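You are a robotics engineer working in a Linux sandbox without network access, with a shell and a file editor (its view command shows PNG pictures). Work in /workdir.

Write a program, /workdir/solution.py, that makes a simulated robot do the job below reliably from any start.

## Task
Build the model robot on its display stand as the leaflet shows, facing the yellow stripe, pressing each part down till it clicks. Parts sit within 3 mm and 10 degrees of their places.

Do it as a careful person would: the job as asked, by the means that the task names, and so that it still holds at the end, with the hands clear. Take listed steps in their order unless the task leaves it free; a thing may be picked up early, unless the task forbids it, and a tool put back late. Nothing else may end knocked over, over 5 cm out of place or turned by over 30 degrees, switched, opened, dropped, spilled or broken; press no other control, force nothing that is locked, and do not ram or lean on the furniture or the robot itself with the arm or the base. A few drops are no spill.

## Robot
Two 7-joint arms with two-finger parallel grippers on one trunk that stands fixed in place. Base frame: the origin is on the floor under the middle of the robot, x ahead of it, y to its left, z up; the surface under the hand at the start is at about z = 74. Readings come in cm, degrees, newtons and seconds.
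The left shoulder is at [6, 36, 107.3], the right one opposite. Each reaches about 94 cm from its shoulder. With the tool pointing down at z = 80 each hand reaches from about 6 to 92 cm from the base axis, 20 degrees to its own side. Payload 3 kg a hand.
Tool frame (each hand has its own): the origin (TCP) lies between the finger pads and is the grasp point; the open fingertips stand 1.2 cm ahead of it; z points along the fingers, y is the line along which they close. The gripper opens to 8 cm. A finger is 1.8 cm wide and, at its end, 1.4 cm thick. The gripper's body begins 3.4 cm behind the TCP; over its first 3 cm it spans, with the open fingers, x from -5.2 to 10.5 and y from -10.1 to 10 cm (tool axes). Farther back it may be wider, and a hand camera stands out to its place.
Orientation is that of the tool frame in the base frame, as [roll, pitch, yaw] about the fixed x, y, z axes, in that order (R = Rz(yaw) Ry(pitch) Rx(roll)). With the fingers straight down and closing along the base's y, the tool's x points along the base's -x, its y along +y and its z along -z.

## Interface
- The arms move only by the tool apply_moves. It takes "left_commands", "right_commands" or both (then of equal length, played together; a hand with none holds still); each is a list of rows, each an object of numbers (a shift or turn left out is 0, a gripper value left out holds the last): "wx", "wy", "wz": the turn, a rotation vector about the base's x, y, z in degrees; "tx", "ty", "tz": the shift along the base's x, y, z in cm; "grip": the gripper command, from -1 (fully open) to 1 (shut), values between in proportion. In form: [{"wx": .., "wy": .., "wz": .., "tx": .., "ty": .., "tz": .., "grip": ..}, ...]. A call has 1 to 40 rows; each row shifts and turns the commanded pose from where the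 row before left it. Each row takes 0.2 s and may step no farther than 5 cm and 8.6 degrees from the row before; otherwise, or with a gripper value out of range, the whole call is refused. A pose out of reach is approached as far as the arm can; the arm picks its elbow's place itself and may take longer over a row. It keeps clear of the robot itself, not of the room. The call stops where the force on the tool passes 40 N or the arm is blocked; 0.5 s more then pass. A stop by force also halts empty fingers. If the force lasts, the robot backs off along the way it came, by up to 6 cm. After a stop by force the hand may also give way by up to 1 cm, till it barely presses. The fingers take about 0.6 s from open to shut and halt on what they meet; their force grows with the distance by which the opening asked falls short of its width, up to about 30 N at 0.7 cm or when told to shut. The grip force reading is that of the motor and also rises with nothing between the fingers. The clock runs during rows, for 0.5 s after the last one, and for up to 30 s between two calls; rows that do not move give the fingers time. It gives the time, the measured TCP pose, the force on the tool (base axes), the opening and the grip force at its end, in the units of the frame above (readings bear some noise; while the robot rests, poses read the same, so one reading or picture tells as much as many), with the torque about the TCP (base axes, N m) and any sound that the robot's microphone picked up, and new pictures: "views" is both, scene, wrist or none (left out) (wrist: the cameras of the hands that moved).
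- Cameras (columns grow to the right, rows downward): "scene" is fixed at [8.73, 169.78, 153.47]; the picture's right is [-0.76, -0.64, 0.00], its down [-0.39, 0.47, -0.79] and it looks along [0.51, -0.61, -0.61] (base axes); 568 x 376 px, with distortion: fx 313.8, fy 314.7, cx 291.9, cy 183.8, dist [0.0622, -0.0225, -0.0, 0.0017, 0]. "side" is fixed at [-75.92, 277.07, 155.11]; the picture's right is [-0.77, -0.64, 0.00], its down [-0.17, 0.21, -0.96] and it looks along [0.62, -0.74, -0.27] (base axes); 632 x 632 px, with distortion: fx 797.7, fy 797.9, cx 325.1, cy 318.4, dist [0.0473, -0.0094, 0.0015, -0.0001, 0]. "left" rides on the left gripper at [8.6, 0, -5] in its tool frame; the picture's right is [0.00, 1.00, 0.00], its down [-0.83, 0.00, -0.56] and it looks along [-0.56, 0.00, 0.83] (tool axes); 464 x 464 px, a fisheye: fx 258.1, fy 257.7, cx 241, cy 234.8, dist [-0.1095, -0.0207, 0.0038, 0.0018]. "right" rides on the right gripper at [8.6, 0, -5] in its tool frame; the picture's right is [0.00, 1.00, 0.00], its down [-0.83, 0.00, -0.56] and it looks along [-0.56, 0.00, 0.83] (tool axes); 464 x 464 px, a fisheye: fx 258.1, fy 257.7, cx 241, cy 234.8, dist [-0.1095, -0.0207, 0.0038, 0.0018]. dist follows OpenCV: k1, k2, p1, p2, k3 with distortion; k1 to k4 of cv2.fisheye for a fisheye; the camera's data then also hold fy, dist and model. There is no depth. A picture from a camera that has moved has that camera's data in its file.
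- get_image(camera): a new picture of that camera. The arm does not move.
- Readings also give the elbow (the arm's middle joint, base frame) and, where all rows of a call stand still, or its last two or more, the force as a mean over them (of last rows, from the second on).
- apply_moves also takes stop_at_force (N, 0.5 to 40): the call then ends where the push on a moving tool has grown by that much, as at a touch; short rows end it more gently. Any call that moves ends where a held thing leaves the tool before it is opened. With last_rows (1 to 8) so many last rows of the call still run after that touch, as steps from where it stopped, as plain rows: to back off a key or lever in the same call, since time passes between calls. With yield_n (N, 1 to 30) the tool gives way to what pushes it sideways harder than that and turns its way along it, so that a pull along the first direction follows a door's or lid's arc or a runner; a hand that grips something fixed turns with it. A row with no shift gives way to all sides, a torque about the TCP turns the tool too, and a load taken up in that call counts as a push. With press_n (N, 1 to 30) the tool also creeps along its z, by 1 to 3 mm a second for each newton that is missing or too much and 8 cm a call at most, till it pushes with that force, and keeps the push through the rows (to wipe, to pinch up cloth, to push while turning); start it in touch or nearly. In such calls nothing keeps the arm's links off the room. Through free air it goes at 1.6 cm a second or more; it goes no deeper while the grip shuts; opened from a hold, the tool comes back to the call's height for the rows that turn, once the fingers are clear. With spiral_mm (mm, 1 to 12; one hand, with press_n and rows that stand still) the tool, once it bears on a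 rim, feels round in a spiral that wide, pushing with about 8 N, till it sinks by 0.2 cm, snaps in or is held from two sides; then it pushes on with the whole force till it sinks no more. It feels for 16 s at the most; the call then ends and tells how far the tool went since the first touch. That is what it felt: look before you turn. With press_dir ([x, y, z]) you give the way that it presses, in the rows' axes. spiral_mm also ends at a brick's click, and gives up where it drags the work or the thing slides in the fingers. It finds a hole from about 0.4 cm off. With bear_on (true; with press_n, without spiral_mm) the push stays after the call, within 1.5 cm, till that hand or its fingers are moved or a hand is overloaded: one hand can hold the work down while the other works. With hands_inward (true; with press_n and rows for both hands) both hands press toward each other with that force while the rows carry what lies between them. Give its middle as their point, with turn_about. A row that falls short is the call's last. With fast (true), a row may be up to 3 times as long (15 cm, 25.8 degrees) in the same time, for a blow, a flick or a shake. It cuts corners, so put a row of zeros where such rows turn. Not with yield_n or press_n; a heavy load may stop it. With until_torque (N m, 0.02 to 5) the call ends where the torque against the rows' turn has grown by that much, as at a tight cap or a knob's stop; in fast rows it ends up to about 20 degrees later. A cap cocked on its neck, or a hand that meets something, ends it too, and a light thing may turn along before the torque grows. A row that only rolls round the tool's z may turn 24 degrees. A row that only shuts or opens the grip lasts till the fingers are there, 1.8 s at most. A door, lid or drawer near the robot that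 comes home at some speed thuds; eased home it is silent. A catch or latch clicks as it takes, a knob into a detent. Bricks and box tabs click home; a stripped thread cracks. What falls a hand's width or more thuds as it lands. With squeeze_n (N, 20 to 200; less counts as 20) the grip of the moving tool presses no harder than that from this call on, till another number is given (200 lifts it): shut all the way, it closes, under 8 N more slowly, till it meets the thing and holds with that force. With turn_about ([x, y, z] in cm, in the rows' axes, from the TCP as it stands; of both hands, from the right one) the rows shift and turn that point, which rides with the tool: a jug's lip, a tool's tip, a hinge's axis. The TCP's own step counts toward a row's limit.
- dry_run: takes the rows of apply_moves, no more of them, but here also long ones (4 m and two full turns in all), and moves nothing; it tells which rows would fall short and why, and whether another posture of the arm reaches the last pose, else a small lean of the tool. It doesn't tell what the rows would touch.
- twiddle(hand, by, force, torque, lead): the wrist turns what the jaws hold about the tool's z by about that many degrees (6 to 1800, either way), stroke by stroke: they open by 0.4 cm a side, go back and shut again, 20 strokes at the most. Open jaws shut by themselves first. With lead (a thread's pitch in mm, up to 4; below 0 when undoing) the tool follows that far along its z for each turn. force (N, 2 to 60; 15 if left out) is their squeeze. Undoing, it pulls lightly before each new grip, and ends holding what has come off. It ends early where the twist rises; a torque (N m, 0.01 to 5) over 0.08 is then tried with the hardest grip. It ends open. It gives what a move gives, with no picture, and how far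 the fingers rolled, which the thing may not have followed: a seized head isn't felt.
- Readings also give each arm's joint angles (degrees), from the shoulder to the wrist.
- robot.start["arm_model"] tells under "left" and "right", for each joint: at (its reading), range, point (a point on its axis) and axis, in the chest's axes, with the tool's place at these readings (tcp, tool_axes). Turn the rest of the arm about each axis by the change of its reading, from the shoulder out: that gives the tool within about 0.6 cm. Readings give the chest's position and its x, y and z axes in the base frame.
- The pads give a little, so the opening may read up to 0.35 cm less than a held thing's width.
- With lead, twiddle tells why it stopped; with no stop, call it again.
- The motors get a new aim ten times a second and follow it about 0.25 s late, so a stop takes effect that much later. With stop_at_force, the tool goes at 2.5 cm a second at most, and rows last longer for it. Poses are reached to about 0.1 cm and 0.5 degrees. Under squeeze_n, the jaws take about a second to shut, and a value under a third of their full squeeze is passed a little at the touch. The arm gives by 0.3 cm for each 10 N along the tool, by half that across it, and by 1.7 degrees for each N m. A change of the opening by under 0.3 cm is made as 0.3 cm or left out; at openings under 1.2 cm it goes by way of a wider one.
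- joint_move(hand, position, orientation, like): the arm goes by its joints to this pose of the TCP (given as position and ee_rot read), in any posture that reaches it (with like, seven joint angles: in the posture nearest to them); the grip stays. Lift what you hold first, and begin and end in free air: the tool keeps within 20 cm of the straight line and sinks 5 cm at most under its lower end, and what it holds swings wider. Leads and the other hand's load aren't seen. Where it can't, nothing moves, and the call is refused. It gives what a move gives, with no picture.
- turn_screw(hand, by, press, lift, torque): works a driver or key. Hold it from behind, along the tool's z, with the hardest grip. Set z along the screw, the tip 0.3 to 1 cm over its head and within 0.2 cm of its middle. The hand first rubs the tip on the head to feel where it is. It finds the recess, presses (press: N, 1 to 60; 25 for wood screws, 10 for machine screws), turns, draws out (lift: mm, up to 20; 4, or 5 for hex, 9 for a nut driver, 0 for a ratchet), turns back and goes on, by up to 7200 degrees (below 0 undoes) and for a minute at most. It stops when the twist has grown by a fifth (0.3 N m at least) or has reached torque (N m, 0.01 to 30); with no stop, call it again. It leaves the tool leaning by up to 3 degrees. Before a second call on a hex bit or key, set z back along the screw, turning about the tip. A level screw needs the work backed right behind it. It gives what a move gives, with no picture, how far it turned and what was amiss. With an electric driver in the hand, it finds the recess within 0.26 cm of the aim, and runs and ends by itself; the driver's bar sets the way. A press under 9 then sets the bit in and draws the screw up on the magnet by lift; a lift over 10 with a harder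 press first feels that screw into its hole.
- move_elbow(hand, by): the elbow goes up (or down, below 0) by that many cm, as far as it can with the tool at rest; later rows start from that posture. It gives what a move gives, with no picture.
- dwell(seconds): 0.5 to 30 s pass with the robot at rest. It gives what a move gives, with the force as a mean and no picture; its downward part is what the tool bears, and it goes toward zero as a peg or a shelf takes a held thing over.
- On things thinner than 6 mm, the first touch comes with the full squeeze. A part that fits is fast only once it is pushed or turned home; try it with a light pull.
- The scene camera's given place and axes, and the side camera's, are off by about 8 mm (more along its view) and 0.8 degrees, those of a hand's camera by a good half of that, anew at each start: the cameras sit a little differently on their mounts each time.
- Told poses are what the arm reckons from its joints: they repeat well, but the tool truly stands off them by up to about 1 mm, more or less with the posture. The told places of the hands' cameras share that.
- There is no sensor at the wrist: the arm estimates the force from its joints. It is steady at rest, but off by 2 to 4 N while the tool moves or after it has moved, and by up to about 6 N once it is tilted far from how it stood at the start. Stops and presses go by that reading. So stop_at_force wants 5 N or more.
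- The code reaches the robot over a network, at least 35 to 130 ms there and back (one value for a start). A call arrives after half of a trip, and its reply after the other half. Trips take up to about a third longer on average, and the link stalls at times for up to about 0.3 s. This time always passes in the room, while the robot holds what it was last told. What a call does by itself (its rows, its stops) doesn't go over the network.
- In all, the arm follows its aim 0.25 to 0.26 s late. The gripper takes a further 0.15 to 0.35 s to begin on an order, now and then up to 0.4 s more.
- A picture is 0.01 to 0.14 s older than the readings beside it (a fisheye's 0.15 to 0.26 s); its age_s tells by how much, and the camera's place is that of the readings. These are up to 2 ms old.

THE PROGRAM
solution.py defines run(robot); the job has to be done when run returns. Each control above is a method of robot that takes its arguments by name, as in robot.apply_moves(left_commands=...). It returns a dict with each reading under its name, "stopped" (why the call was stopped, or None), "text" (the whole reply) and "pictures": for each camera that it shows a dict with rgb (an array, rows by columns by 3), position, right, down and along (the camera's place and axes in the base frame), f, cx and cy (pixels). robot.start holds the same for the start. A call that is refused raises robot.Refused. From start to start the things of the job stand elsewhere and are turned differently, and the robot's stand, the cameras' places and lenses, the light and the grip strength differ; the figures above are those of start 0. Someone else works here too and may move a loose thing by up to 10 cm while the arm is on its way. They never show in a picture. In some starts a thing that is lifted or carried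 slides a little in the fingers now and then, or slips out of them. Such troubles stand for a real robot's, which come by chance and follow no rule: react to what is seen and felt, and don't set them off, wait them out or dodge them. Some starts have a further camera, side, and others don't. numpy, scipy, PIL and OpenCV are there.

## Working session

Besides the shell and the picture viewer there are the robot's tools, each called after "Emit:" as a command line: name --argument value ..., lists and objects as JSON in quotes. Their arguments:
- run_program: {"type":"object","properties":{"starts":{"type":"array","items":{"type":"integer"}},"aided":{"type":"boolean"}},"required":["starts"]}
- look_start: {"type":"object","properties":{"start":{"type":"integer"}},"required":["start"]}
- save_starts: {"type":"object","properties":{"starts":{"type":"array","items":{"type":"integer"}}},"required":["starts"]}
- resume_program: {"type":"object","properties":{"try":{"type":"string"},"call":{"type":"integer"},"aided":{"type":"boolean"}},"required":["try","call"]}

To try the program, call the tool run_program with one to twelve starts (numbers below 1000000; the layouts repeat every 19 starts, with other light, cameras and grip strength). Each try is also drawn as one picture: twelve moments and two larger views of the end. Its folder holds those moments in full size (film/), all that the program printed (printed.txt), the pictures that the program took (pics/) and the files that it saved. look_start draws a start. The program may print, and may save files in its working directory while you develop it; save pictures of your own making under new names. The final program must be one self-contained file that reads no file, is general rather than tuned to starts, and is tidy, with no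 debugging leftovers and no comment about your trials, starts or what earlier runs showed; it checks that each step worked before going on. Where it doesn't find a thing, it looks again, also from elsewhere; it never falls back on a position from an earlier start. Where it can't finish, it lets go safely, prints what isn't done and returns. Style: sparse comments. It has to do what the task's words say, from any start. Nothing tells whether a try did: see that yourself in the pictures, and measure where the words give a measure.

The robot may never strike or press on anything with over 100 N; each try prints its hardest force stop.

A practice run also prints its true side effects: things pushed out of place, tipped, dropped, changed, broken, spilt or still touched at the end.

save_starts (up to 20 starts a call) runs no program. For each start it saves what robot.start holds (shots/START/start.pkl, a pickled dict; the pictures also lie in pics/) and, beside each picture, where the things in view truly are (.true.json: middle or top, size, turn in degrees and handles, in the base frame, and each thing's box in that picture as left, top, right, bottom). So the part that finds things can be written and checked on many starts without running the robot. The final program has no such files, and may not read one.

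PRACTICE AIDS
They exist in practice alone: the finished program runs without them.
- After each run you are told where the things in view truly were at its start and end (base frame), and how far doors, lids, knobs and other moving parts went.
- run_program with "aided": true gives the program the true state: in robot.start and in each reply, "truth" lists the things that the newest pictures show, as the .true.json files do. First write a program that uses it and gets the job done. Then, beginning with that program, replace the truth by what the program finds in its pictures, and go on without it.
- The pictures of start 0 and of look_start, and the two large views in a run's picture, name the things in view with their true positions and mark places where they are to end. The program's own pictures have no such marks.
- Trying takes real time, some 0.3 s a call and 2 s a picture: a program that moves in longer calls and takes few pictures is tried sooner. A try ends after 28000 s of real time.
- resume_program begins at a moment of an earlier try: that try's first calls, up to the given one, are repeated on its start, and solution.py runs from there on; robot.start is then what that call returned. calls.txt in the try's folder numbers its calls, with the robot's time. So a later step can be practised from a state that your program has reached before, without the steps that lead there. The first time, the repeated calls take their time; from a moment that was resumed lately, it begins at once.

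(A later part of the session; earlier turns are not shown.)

```bash
cd /workdir; wc -l src/*; cat src/f_plan.py
```

```text
   128 src/a_geo.py
   185 src/b_shapes.py
   397 src/c_vision.py
   473 src/d_arm.py
   169 src/e_desk.py
   436 src/f_plan.py
    84 src/g_bearings.py
    62 src/h_push.py
   530 src/i_job.py
  2464 total
from e_desk import *


# ---------------------------------------------------------------- grasps

class Table:
    """A tuple of equally long columns."""

    def pick(self, i):
        return type(self)(*(column[i] for column in self))

    @classmethod
    def of(cls, tables):
        return cls(*map(np.concatenate, zip(*tables)))


class Grasps(Table, namedtuple('Grasps', 'pose width cost seat_cost')):
    """Tool poses in a part's frame, with how poor each is for holding the part and for pressing it home."""


class Braces(Table, namedtuple('Braces', 'pose sense share cost')):
    """Tool poses in the stand's frame, each with the way it pushes and the share of the load that it takes."""


SLACK, BACK = 1.2, 4.5  # how much wider than a part the jaws open, and from how far they approach it
JAW = lattice(np.linspace(-1.1, 1.1, 12), [0.], np.arange(-3.4, 1.5, .2))
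PAD = (np.abs(JAW[:, 0]) < 1) & (JAW[:, 2] > -.7) & (JAW[:, 2] < 1.1)


@lru_cache(None)
def relief(name, axis):
    """How far a part stands out each way along one of its axes, on a grid of millimetres."""
    ticks, n = np.arange(-90, 91) * .1, np.eye(3)[axis]
    plane = lattice(ticks, ticks) @ np.delete(np.eye(3), axis, 0)
    return [(20 - SHAPES[name].cast(plane + 20 * way, np.tile(-way, (len(plane), 1)))[0]).astype(np.float32)
            for way in (n, -n)]


def rate(name, poses, axis):
    """Centres tool poses that close along an axis of the part between its faces, and rates them."""
    cells = np.clip(np.rint(np.delete(apply(poses, JAW), axis, 2) * 10).astype(int) + 90, 0, 180) @ (181, 1)
    sides = [heights[cells] for heights in relief(name, axis)]
    tops = np.maximum([side.max(1) for side in sides], -9)
    contact = PAD & (sides[0] > tops[0][:, None] - .07) & (sides[1] > tops[1][:, None] - .07)
    poses, area = poses.copy(), contact.sum(1) * .04
    poses[:, axis, 3] = (tops[0] - tops[1]) / 2
    centre = contact @ JAW / np.maximum(contact.sum(1), 1)[:, None]
    point = apply(poses, centre[:, None])[:, 0]
    cost = 1.5 / np.sqrt(area + .01) + np.abs(centre[:, 0]) + .15 * norm(point - SHAPES[name].middle)
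    cost[(area < .15) | (tops.sum(0) > 6.6)] = np.inf
    cost[apply(inv(poses), SHAPES[name].corners)[..., 2].min(1) < -3.1] = np.inf
    lever = norm(point[:, :2] * np.where(np.arange(2) == axis, .45, 1))
    seat_cost = (lever / .4) ** 2 + .12 * np.abs(point[:, 2]) + (angle(poses[:, :3, 2], -Z) / 40) ** 2
    seat_cost[(lever > .9) | (area < .25) | (axis == 2)] = np.inf
    return Grasps(poses, tops.sum(0), cost, seat_cost)


@lru_cache(None)
def grasps(name):
    """For each way to close and to approach, the best few places on the part at several depths."""
    shape, found = SHAPES[name], []
    spacing = 1.2 if shape.radius > 1.5 else 0
    for axis, degrees in itertools.product(range(3), range(0, 360, 15)):
        n = np.eye(3)[axis]
        T = turn(n, degrees) @ frame(np.roll(np.eye(3), axis - 1, 0))
        corners = apply(inv(T), shape.corners)
        low, high = np.rint(corners.min(0) / .25), np.rint(corners.max(0) / .25)
        places = .25 * lattice(np.arange(low[0], high[0] + 1), [0.], np.arange(low[2] - 3, low[2] + 13))
        rated = rate(name, T @ shift(places), axis)
        for cost, count in ((rated.cost.copy(), 5 if spacing else 8), (rated.cost + rated.seat_cost, 1)):
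            for _ in range(count):
                if np.isfinite(cost.min()):
                    aside = np.abs(places[:, 0] - places[cost.argmin(), 0])
                    found.append(rated.pick((aside < .01) & (cost < cost.min() + 1.3)))
                    cost[(aside < .01) | (aside < spacing) & (np.abs(rated.width - rated.width[cost.argmin()]) < .3)] = np.inf
    every = Grasps.of(found + [some._replace(pose=some.pose @ turn(Z, 180)) for some in found])
    keys = (symmetries(name)[:, None] @ every.pose).reshape(-1, len(every.pose), 16) @ np.sqrt(np.arange(16) + 2.1)
    return every.pick(np.unique(keys.min(0).round(4), return_index=True)[1])


def squared(name, pose, opening):
    """The grasp that the jaws made as they shut to this opening on a part at this pose in the tool's frame."""
    twins = pose @ symmetries(name)
    pose = twins[np.abs(twins[:, 1, :3]).max(1).round(3).argmax()]
    axis = np.abs(pose[1, :3]).argmax()
    errors = lattice(np.arange(-2, 3) * .15, [0.], np.arange(-2, 3) * .15)
    near = rate(name, inv(swing(pose[:3, axis] * np.sign(pose[1, axis]), Y) @ pose) @ shift(errors), axis)
    doubt = 3 * np.maximum(np.abs(near.width - opening) - .2, 0) + norm(errors)
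    i = doubt.argmin()
    return Grasps(near.pose[i] @ shift(-errors[i]), near.width[i], near.cost[i], (near.seat_cost + 8 * (doubt - doubt[i])).min())


def held(load):
    """The grasp by which a part is held. One that is held askew cannot be pressed home."""
    square = squared(*load)
    seat_cost = square.seat_cost if alike(load.name, load.pose, inv(square.pose), .5, 9) and square.seat_cost < 12 else np.inf
    return Grasps(inv(load.pose)[None], np.array([load.width]), np.zeros(1), np.array([seat_cost]))


def braces(name):
    """The poses in which shut fingers touch the spots that brace the model for a part."""
    found = []
    for *spot, sense in BRACES[name]:
        yaw, dip, roll = lattice(np.arange(0, 360, 15), (4, 10, 20, 30) if sense > 0 else (15, 30, 45, 60), (0, -20, 20)).T
        tools, ones = turn(Z, yaw) @ turn(Y, 90 - dip) @ DOWN @ turn(Z, roll), np.ones(len(yaw))
        edge = np.c_[.9 * sense * ones, 1.4 * sense * np.sign(tools[:, 2, 1].round(2)), (.8 - .4 * sense) * ones]
        share = (.9 if sense > 0 else .8) * min(1, lever(name) / norm(spot[:2]))
        cost = np.abs(roll) / 40 + ((dip / 30) ** 2 if sense > 0 else 2)
        cost += norm((SEATS[name] - sense * share * np.array(spot))[:2]) ** 2 / 1.5
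        found.append(Braces(shift(spot) @ tools @ shift(-edge), sense * ones, share * ones, cost))
    return Braces.of(found)


def pokes(name, built):
    """The poses in which shut fingers are just over the model's top above a part's socket."""
    high = np.r_[SEATS[name][:2], 30]
    yaw, pitch, roll = lattice(np.arange(0, 360, 15), (-15, 0, 10, 25, 40), np.arange(-30, 31, 15)).T
    tools = turn(Z, yaw) @ turn(Y, pitch) @ turn(X, roll) @ DOWN
    edge = -np.sign(tools[:, 2, :3].round(2)) * (.9, 1.4, 1.2)
    return shift(high - (model(built).cast(high, -Z[None])[0] - .6) * Z) @ tools @ shift(-edge)


# ---------------------------------------------------------------- plans

Plan = namedtuple('Plan', 'cost grasp step tool next_grasp', defaults=(np.inf, None, None, None, None))
Pick = namedtuple('Pick', 'hand tool width')
HANDOVER, RELAY = 3, 8


def backed(tools, distance=BACK):
    return tools @ shift(-distance * Z)


def raised(tools, height):
    return shift(height * Z) @ tools


def cheapest(plans):
    return min(plans, key=lambda plan: plan.cost)


class Planner:
    """Finds how one part gets to its seat: at once, by way of the other hand, or after being laid down anew."""

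    def __init__(self, rig, desk, name, parks, shunned=()):
        self.rig, self.desk, self.name, self.parks, self.shunned = rig, desk, name, parks, shunned
        self.grasps, self.obstacles = grasps(name), desk.obstacles(name)
        self.place = next((rig.part(hand) for hand in HANDS if rig.load[hand]), desk.parts.get(name, desk.stand))[:3, 3]

    @cached_property
    def seats(self):
        return {hand: self.seating(hand, self.grasps)[0] for hand in HANDS}

    @cached_property
    def braces(self):
        return {hand: self.free_braces(hand) for hand in HANDS}

    def dislike(self, hand, tools):
        """The cost of being near a pose that has failed before."""
        cost = np.zeros(len(tools))
        for other, tool in self.shunned:
            if other == hand:
                turned = np.degrees(norm(untwist(inv(tool) @ tools)[:, 3:]))
                cost += 4 * (norm(tools[:, :3, 3] - tool[:3, 3]) < 2.5) * np.clip(1.5 - turned / 30, 0, 1)
        return cost

    def arm(self, hand, tools):
        """The boxes of wrist and forearm at these tool poses, and the degrees left to the joints' limits."""
        q, room = self.rig.chain[hand].inverse(tools)
        return joined(links(self.rig.chain[hand], q), boxes(PALM[5:], tools)), room

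    def slant(self, hand, tools):
        """The cost of a tool that leans, and of a camera that does not look down on the mat."""
        tilt, glance = angle(tools[:, :3, 2], -Z), angle((tools @ self.rig.mount[hand])[:, :3, 2], -Z)
        return np.where((tilt < 92) & (glance < 66), (tilt / 50) ** 2 + (glance / 55) ** 4, np.inf)

    def strain(self, hand, tools, widths, lift):
        """The cost of tool poses at which the jaws shut or open; inf where the hand does not fit or reach."""
        cost = self.slant(hand, tools)
        i = np.flatnonzero(np.isfinite(cost))
        for moved, weight in ((tools, .2), (backed(tools, 2), .1), (backed(tools), .1), (raised(tools, lift / 2), .1),
                              (raised(tools, lift), .1)):
            gap = gaps(gripper(moved[i], widths[i], SLACK), self.obstacles, 1.)
            cost[i] += np.where(gap > .1, weight / np.maximum(gap, .1) - weight, np.inf)
< truncated lines 234-252 >
... .7) + (np.maximum(30 - room, 0) / 35) ** 2, np.inf)
        i = np.argsort(cost.reshape(-1, 24), 1)[:, :3] + np.arange(0, len(cost), 24)[:, None]
        return options._replace(cost=cost).pick(i[np.isfinite(cost[i])])

    def bracing(self, hand, tools, widths):
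        """For each pose of the pressing hand, the cost of each brace of the other hand."""
        options = self.braces[OTHER[hand]]
        presser = joined(*(part for moved in (tools, raised(tools, 4.5), backed(tools))
                           for part in (gripper(moved, widths, SLACK), self.arm(hand, moved)[0])))
        cost = np.tile(options.cost, (len(tools), 1))
        for k, tool in enumerate(self.desk.stand @ options.pose):
            ends = np.array([tool, backed(tool)])
            helper = joined(gripper(ends, 0), self.arm(OTHER[hand], ends)[0])
            gap = gaps(presser, Boxes(helper.pose.reshape(-1, 4, 4), helper.half.reshape(-1, 3)), 2.)
            cost[:, k] += np.where(gap > .4, 1 / np.maximum(gap, .4) - .5, np.inf)
        return cost

    def pressing(self, hand, tools, widths, lift):
        """The cost of poses from which to press the part home, with that of the best brace for each."""
        cost = self.strain(hand, tools, widths, lift)
        i = np.flatnonzero(np.isfinite(cost))
        if self.name in BRACES and len(i):
            unbraced = np.inf if lever(self.name) > UNBRACED and self.name in self.desk.built else 9
            cost[i] += self.bracing(hand, tools[i], widths[i]).min(1, initial=unbraced)
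        return cost

    def best_turned(self, rating, hand, T, grasps, cost, lift):
        """For each grasp of the part at T, the least cost over the part's symmetries, and the tool's pose."""
        i, turned = np.flatnonzero(np.isfinite(cost)), T @ symmetries(self.name)
        total, tools = np.full(len(cost), np.inf), T @ grasps.pose
        if len(i):
            options = turned @ grasps.pose[i, None]
            rated = rating(hand, options.reshape(-1, 4, 4), np.repeat(grasps.width[i], len(turned)), lift)
            rated = rated.reshape(len(i), -1)
            total[i], tools[i] = cost[i] + rated.min(1), options[np.arange(len(i)), rated.argmin(1)]
        return total, tools

    def seating(self, hand, grasps):
        return self.best_turned(self.pressing, hand, self.desk.seat(self.name), grasps, grasps.cost + grasps.seat_cost, 4.5)

    def from_rest(self, T, relays=1):
        """The cheapest plan for the part lying at T, and the pick that it begins with."""
        picks = {hand: self.best_turned(self.strain, hand, T, self.grasps, self.grasps.cost, 3) for hand in HANDS}
        best, start = Plan(), None
        for way, hand in itertools.product((self.direct, self.handover, self.relay)[:2 + relays], HANDS):
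            plan = way(hand, self.grasps, picks[hand][0], best.cost)
            if plan.cost < best.cost:
                best, start = plan, Pick(hand, picks[hand][1][plan.grasp], self.grasps.width[plan.grasp])
        return best, start

    def askew(self, T):
        """A pick for a part that no square grasp reaches: the jaws close on it turned or off centre."""
        shape, turned = SHAPES[self.name], symmetries(self.name)
        middle, level = apply(T, shape.middle), swing(T[:3, np.abs(T[2, :3]).argmax()] * np.sign(max(T[2, :3], key=abs)), Z)
        for yaw, aside, tilt in itertools.product((0, 12, -12, 25, -25), (0 * X, -.4 * X, .4 * Y, -.4 * Y), (np.eye(4), level)):
            tools = shift(middle + aside) @ turn(Z, yaw) @ tilt @ shift(-middle) @ T @ turned[:, None] @ self.grasps.pose
            tools, cost = tools.reshape(-1, 4, 4), np.tile(self.grasps.cost, len(turned))
            keep = (angle(tools[:, :3, 2], -Z) < 48) & (cost < cost.min() + 2)
            tools, cost = tools[keep], cost[keep]
            x, y, z = np.moveaxis(np.abs(apply(inv(tools) @ T, shape.points) + 1.5 * Z), 2, 0)
            widths = 2 * (y * (x < 1.2) * (z < 2.9)).max(1)
            total = [np.where(widths < 6.8, cost + self.strain(hand, tools, widths, 3), np.inf) for hand in HANDS]
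            if np.min(total) < np.inf:
                side, i = np.unravel_index(np.argmin(total), np.shape(total))
                return Pick(HANDS[side], tools[i], widths[i])
        return None

    def openness(self, points):
        """For each point, the share of the ways to close the jaws in which a hand fits there."""
        yaw, pitch = lattice(np.arange(0, 360, 30), (-30, 0, 30)).T
        tools = (shift(points)[:, None] @ turn(Z, yaw) @ turn(Y, pitch) @ DOWN).reshape(-1, 4, 4)
        cost = [self.strain(hand, tools, np.full(len(tools), 2.5), 3) for hand in HANDS]
        return np.isfinite(cost).reshape(2, -1, 2, 6, 3).any((0, 2, 4)).mean(1)

    def shove(self, T):
        """The hand, first pose and shift by which shut fingers push the part to a more open place; or None."""
        shape, desk = SHAPES[self.name], self.desk
        foot = np.r_[apply(T, shape.middle)[:2], apply(T, shape.corners)[:, 2].min()]
        course, length = lattice(np.arange(0, 360, 15), (2, 4, 7, 10)).T
        moves = turn(Z, course)[:, :3, 0] * length[:, None]
        level = desk.ground(foot + moves) > min(desk.ground(foot[None])[0], MAT_TOP) - .1
        moves = moves[level & ~desk.cluttered(foot + moves + shape.radius * unit(moves))]
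        merit = self.openness(foot + moves + 1.6 * Z) * (1 - length / 40) - fall_risk(desk.mat, foot + 2 * moves) / 2
        merit += np.minimum(norm(foot + moves - desk.stand[:3, 3]), 16) / 20
        for move in moves[np.argsort(-merit)[:60]]:
            path = shift(np.linspace(0 * move, move, 6))
            slid = gaps(boxes(shape.bounds, path @ raised(T, .3)), self.obstacles, .01)
            pusher = self.pusher(T, foot, path) if slid.min() > slid[0] - .2 else None
            if pusher:
                return *pusher, move
        return None

    def pusher(self, T, foot, path):
        """A hand, and a pose of its shut fingers behind the part from which they can follow a path of shifts."""
        way, points = unit(path[-1, :3, 3]), apply(T, SHAPES[self.name].points) - foot
        rear = (points @ way)[np.abs(points @ np.cross(way, Z)) < 1.4].min()
        yaw, pitch, roll, behind = lattice(np.arange(0, 360, 20), np.arange(-75, 76, 15), np.arange(-45, 46, 15), (1.4, 2.2)).T
        tools = turn(Z, yaw) @ turn(Y, pitch) @ turn(X, roll) @ DOWN @ shift(-.7 * Z)
        tools = shift(foot + np.outer(rear - behind, way)) @ raised(tools, .25 - bottom(gripper(tools, 0))[:, None])
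        stages = np.array([tools, backed(tools, 2), backed(tools), *(path[1:, None] @ tools)])
        for k in range(len(stages)):
            things = joined(self.obstacles, boxes(SHAPES[self.name].bounds, T)) if k < 3 else self.obstacles
            stages = stages[:, gaps(gripper(stages[k], 0), things, .3) > .15]
            if not stages.size:
                return None
        tools, total = stages[0], []
        cost = angle(tools[:, :3, 2], -Z) / 40 - 4 * np.abs(unit(tools[:, :2, :2].transpose(0, 2, 1)) @ way[:2]).max(1)
        for hand in HANDS:
            arm, room = self.arm(hand, stages.reshape(-1, 4, 4))
            free = ((gaps(arm, self.obstacles, 1.5) > 1) & (room > 8)).reshape(len(stages), -1).all(0)
            total.append(np.where(free, cost + self.dislike(hand, tools), np.inf))
        side, i = np.unravel_index(np.argmin(total), np.shape(total))
        return (HANDS[side], tools[i]) if total[side][i] < 6 else None

    def from_hand(self, hand):
        best = Plan()
        for way in (self.direct, self.handover, self.relay):
            best = cheapest([best, way(hand, held(self.rig.load[hand]), np.zeros(1), best.cost)])
        return best

    def direct(self, hand, grasps, cost, bound):
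        seats, tools = self.seating(hand, grasps._replace(cost=cost))
        i = seats.argmin()
        return Plan(seats[i], i, 'seat', tools[i])

    def handover(self, hand, grasps, cost, bound):
        seats = self.seats[OTHER[hand]]
        i, j = lattice(np.flatnonzero(cost < cost.min() + 3), np.flatnonzero(seats < seats.min() + 3)).T
        spread = angle(grasps.pose[i, :3, 2], self.grasps.pose[j, :3, 2])
        total = cost[i] + seats[j] + HANDOVER + np.where(spread > 65, np.abs(spread - 100) / 80, np.inf)
        order = np.argsort(total)[:min((total < bound).sum(), 6000)]
        best, tried = Plan(bound), set()
        for batch in np.array_split(order, len(order) // 300 + 1):
            batch = batch[total[batch] < best.cost - 1]
            giver, taker = grasps.pick(i[batch]), self.grasps.pick(j[batch])
            gap = np.min([gaps(gripper(backed(giver.pose, a), giver.width, SLACK),
                               gripper(backed(taker.pose, b), taker.width, SLACK), 1.)
                          for a, b in ((0, 0), (2, 0), (0, 2))], 0) if len(batch) else np.zeros(0)
            penalty = total[batch] + .4 / np.maximum(gap, .1) - .4
            for k in np.argsort(penalty):
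                pair = (giver.pose[k, :3, :3].round(2).tobytes(), taker.pose[k, :3, :3].round(2).tobytes())
                if gap[k] > .25 and pair not in tried and len(tried) < 25 and penalty[k] < best.cost - 1:
                    tried.add(pair)
                    strain, tool = self.meeting(hand, giver.pick(k), taker.pick(k))
                    best = cheapest([best, Plan(penalty[k] + strain, i[batch[k]], 'pass', tool, taker.pick(k))])
        return best if best.step else Plan()

    def meeting(self, hand, giver, taker):
        """Where, low over the mat, one hand can hold the part out to the other; and the cost of it."""
        side, other, across = SIDE[hand], OTHER[hand], inv(giver.pose) @ taker.pose
        yaw, tilt, roll = lattice(np.arange(-60, 61, 30), np.arange(0, 91, 15), np.arange(0, 360, 15)).T
        first = turn(Z, yaw) @ turn(X, -side * tilt) @ DOWN @ turn(Z, roll)
        cost = 0
        for who, tools in ((hand, first), (other, first @ across)):
            along, glance = tools[:, :3, 2], angle((tools @ self.rig.mount[who])[:, :3, 2], -Z)
            cost = cost + (angle(along, -Z) / 80) ** 2 + (glance / 100) ** 2 + np.maximum(-along[:, 0], 0)
            cost[(along[:, 2] > .15) | (along[:, 1] * SIDE[who] > .2)] = np.inf
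        turns = np.argsort(cost)[:min(np.isfinite(cost).sum(), 50)]
        spots = apply(self.desk.mat, lattice((-3, 2), (-28, -17, 17, 28), (6, 8, 11, 16)))
        k, n = lattice(turns, np.arange(len(spots))).astype(int).T
        tools = placed(first[k], spots[n])
        cost = cost[k] + (6 * fall_risk(self.desk.mat, spots) + (np.abs(spots[:, 1]) + norm(spots - self.place)) / 60)[n]
        poses = {hand: tools, other: tools @ across}
        part = boxes(SHAPES[self.name].bounds, tools @ inv(giver.pose))
        free = gaps(joined(part, gripper(tools, giver.width), gripper(poses[other], taker.width)), self.obstacles) > 2.5
        i = np.flatnonzero(free)[np.argsort(cost[free])[:160]]
        if not len(i):
            return np.inf, None
        bodies = []
        for who, pose in poses.items():
            for moved, weight in ((raised(pose[i], 6), 0), (backed(pose[i]), .5), (pose[i], .5)):
                arm, room = self.arm(who, moved)
                free = (gaps(arm, self.obstacles) > 2.5) & (room > 10)
                cost[i] += np.where(free, weight * (np.maximum(35 - room, 0) / 20) ** 2, np.inf)
            cost[i] += self.dislike(who, pose[i])
            bodies.append(arm)
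        cost[i[gaps(*bodies) < 2.5]] = np.inf
        i = i[cost[i].argmin()]
        return cost[i] - 1, tools[i]

    def layings(self, hand, grasps, cost):
        """The best ways to lay the part on the plane z = 0; at some risk it may be let go leaning."""
        turned = symmetries(self.name)
        i = np.tile(np.flatnonzero(np.isfinite(cost)), len(turned))
        for steadiness, lean, risk in ((10, 0, 0), (30, 18, 1.8), (10, 18, 4.8)):
            for rest in rests(self.name, steadiness):
                tools = rest @ np.repeat(turned, len(i) // len(turned), 0) @ grasps.pose[i]
                along = tools[:, :3, 2]
                spin = unit(np.cross(along, -Z)) * np.radians(np.minimum(lean, angle(along, -Z)))[:, None]
                tools = frame(Rotation.from_rotvec(spin).as_matrix()) @ tools
                foot = apply(tools @ inv(grasps.pose[i]), SHAPES[self.name].corners)[..., 2].min(1)
                drop = np.maximum(foot - bottom(gripper(tools, grasps.width[i], SLACK)) + .15, 0)
                tools[:, 2, 3] += drop - foot
                total = np.where(drop < .4, cost[i] + 5 * drop + risk, np.inf)
                ranked = total + self.slant(hand, tools)
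                if np.isfinite(ranked.min()):
                    yield rest, i[ranked.argmin()], tools[ranked.argmin()], total[ranked.argmin()]

    def free_spots(self, hand):
        spots = apply(self.desk.mat, lattice((-7, -3, 1, 5), np.arange(-30, 31, 3), [.05]))
        size = SHAPES[self.name].radius
        column = boxes([(-size, size, -size, size, .2, 3)], shift(spots))
        merit = np.minimum(gaps(column, self.desk.things(self.name), 6.), 30 * gaps(column, self.desk.fixtures, .2))
        merit = np.where(merit > .5, merit - norm(spots[:, :2] - (52, 14 * SIDE[hand])) / 7, -np.inf)
        merit -= norm(spots - self.place) / 20
        for _ in range(4):
            if np.isfinite(merit.max()):
                spot = spots[merit.argmax()]
                merit[norm(spots - spot) < 10] = -np.inf
                yield spot

    def relay(self, hand, grasps, cost, bound, trials=8):
        least = RELAY + min(seats.min() for seats in self.seats.values()) + 1.5
        if cost.min() + least >= bound:
            return Plan()
        places = [shift(spot) @ turn(Z, yaw) for spot in self.free_spots(hand) for yaw in range(0, 360, 30)]
        options = [(T @ rest, i, T @ tool, total) for rest, i, tool, total in self.layings(hand, grasps, cost)
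                   for T in places]
        if not options:
            return Plan()
        lying, i, tools, total = map(np.array, zip(*options))
        total += self.strain(hand, tools, grasps.width[i], 3)
        promise = 6 * (1 - lying[:, 2, 2]) + 2 * lying[:, 0, 2]  # upright, or else with its top toward the robot
        best, hope = Plan(bound), total + promise / 2
        for _ in range(trials):
            k = np.where(total + least < best.cost, hope, np.inf).argmin()
            if hope[k] == np.inf or total[k] + least >= best.cost:
                break
            after = min(self.from_rest(lying[k], 0)[0].cost, 3 * RELAY + promise[k])
            best = cheapest([best, Plan(total[k] + RELAY + after, i[k], 'lay', tools[k])])
            turned = np.degrees(norm(untwist(inv(lying[k]) @ lying)[:, 3:]))
            hope += np.where(norm(lying[:, :3, 3] - lying[k, :3, 3]) < 8, 4, 1.5) * np.clip(1.2 - turned / 70, 0, 1)
            hope[k] = np.inf
        return best if best.step else Plan()
```

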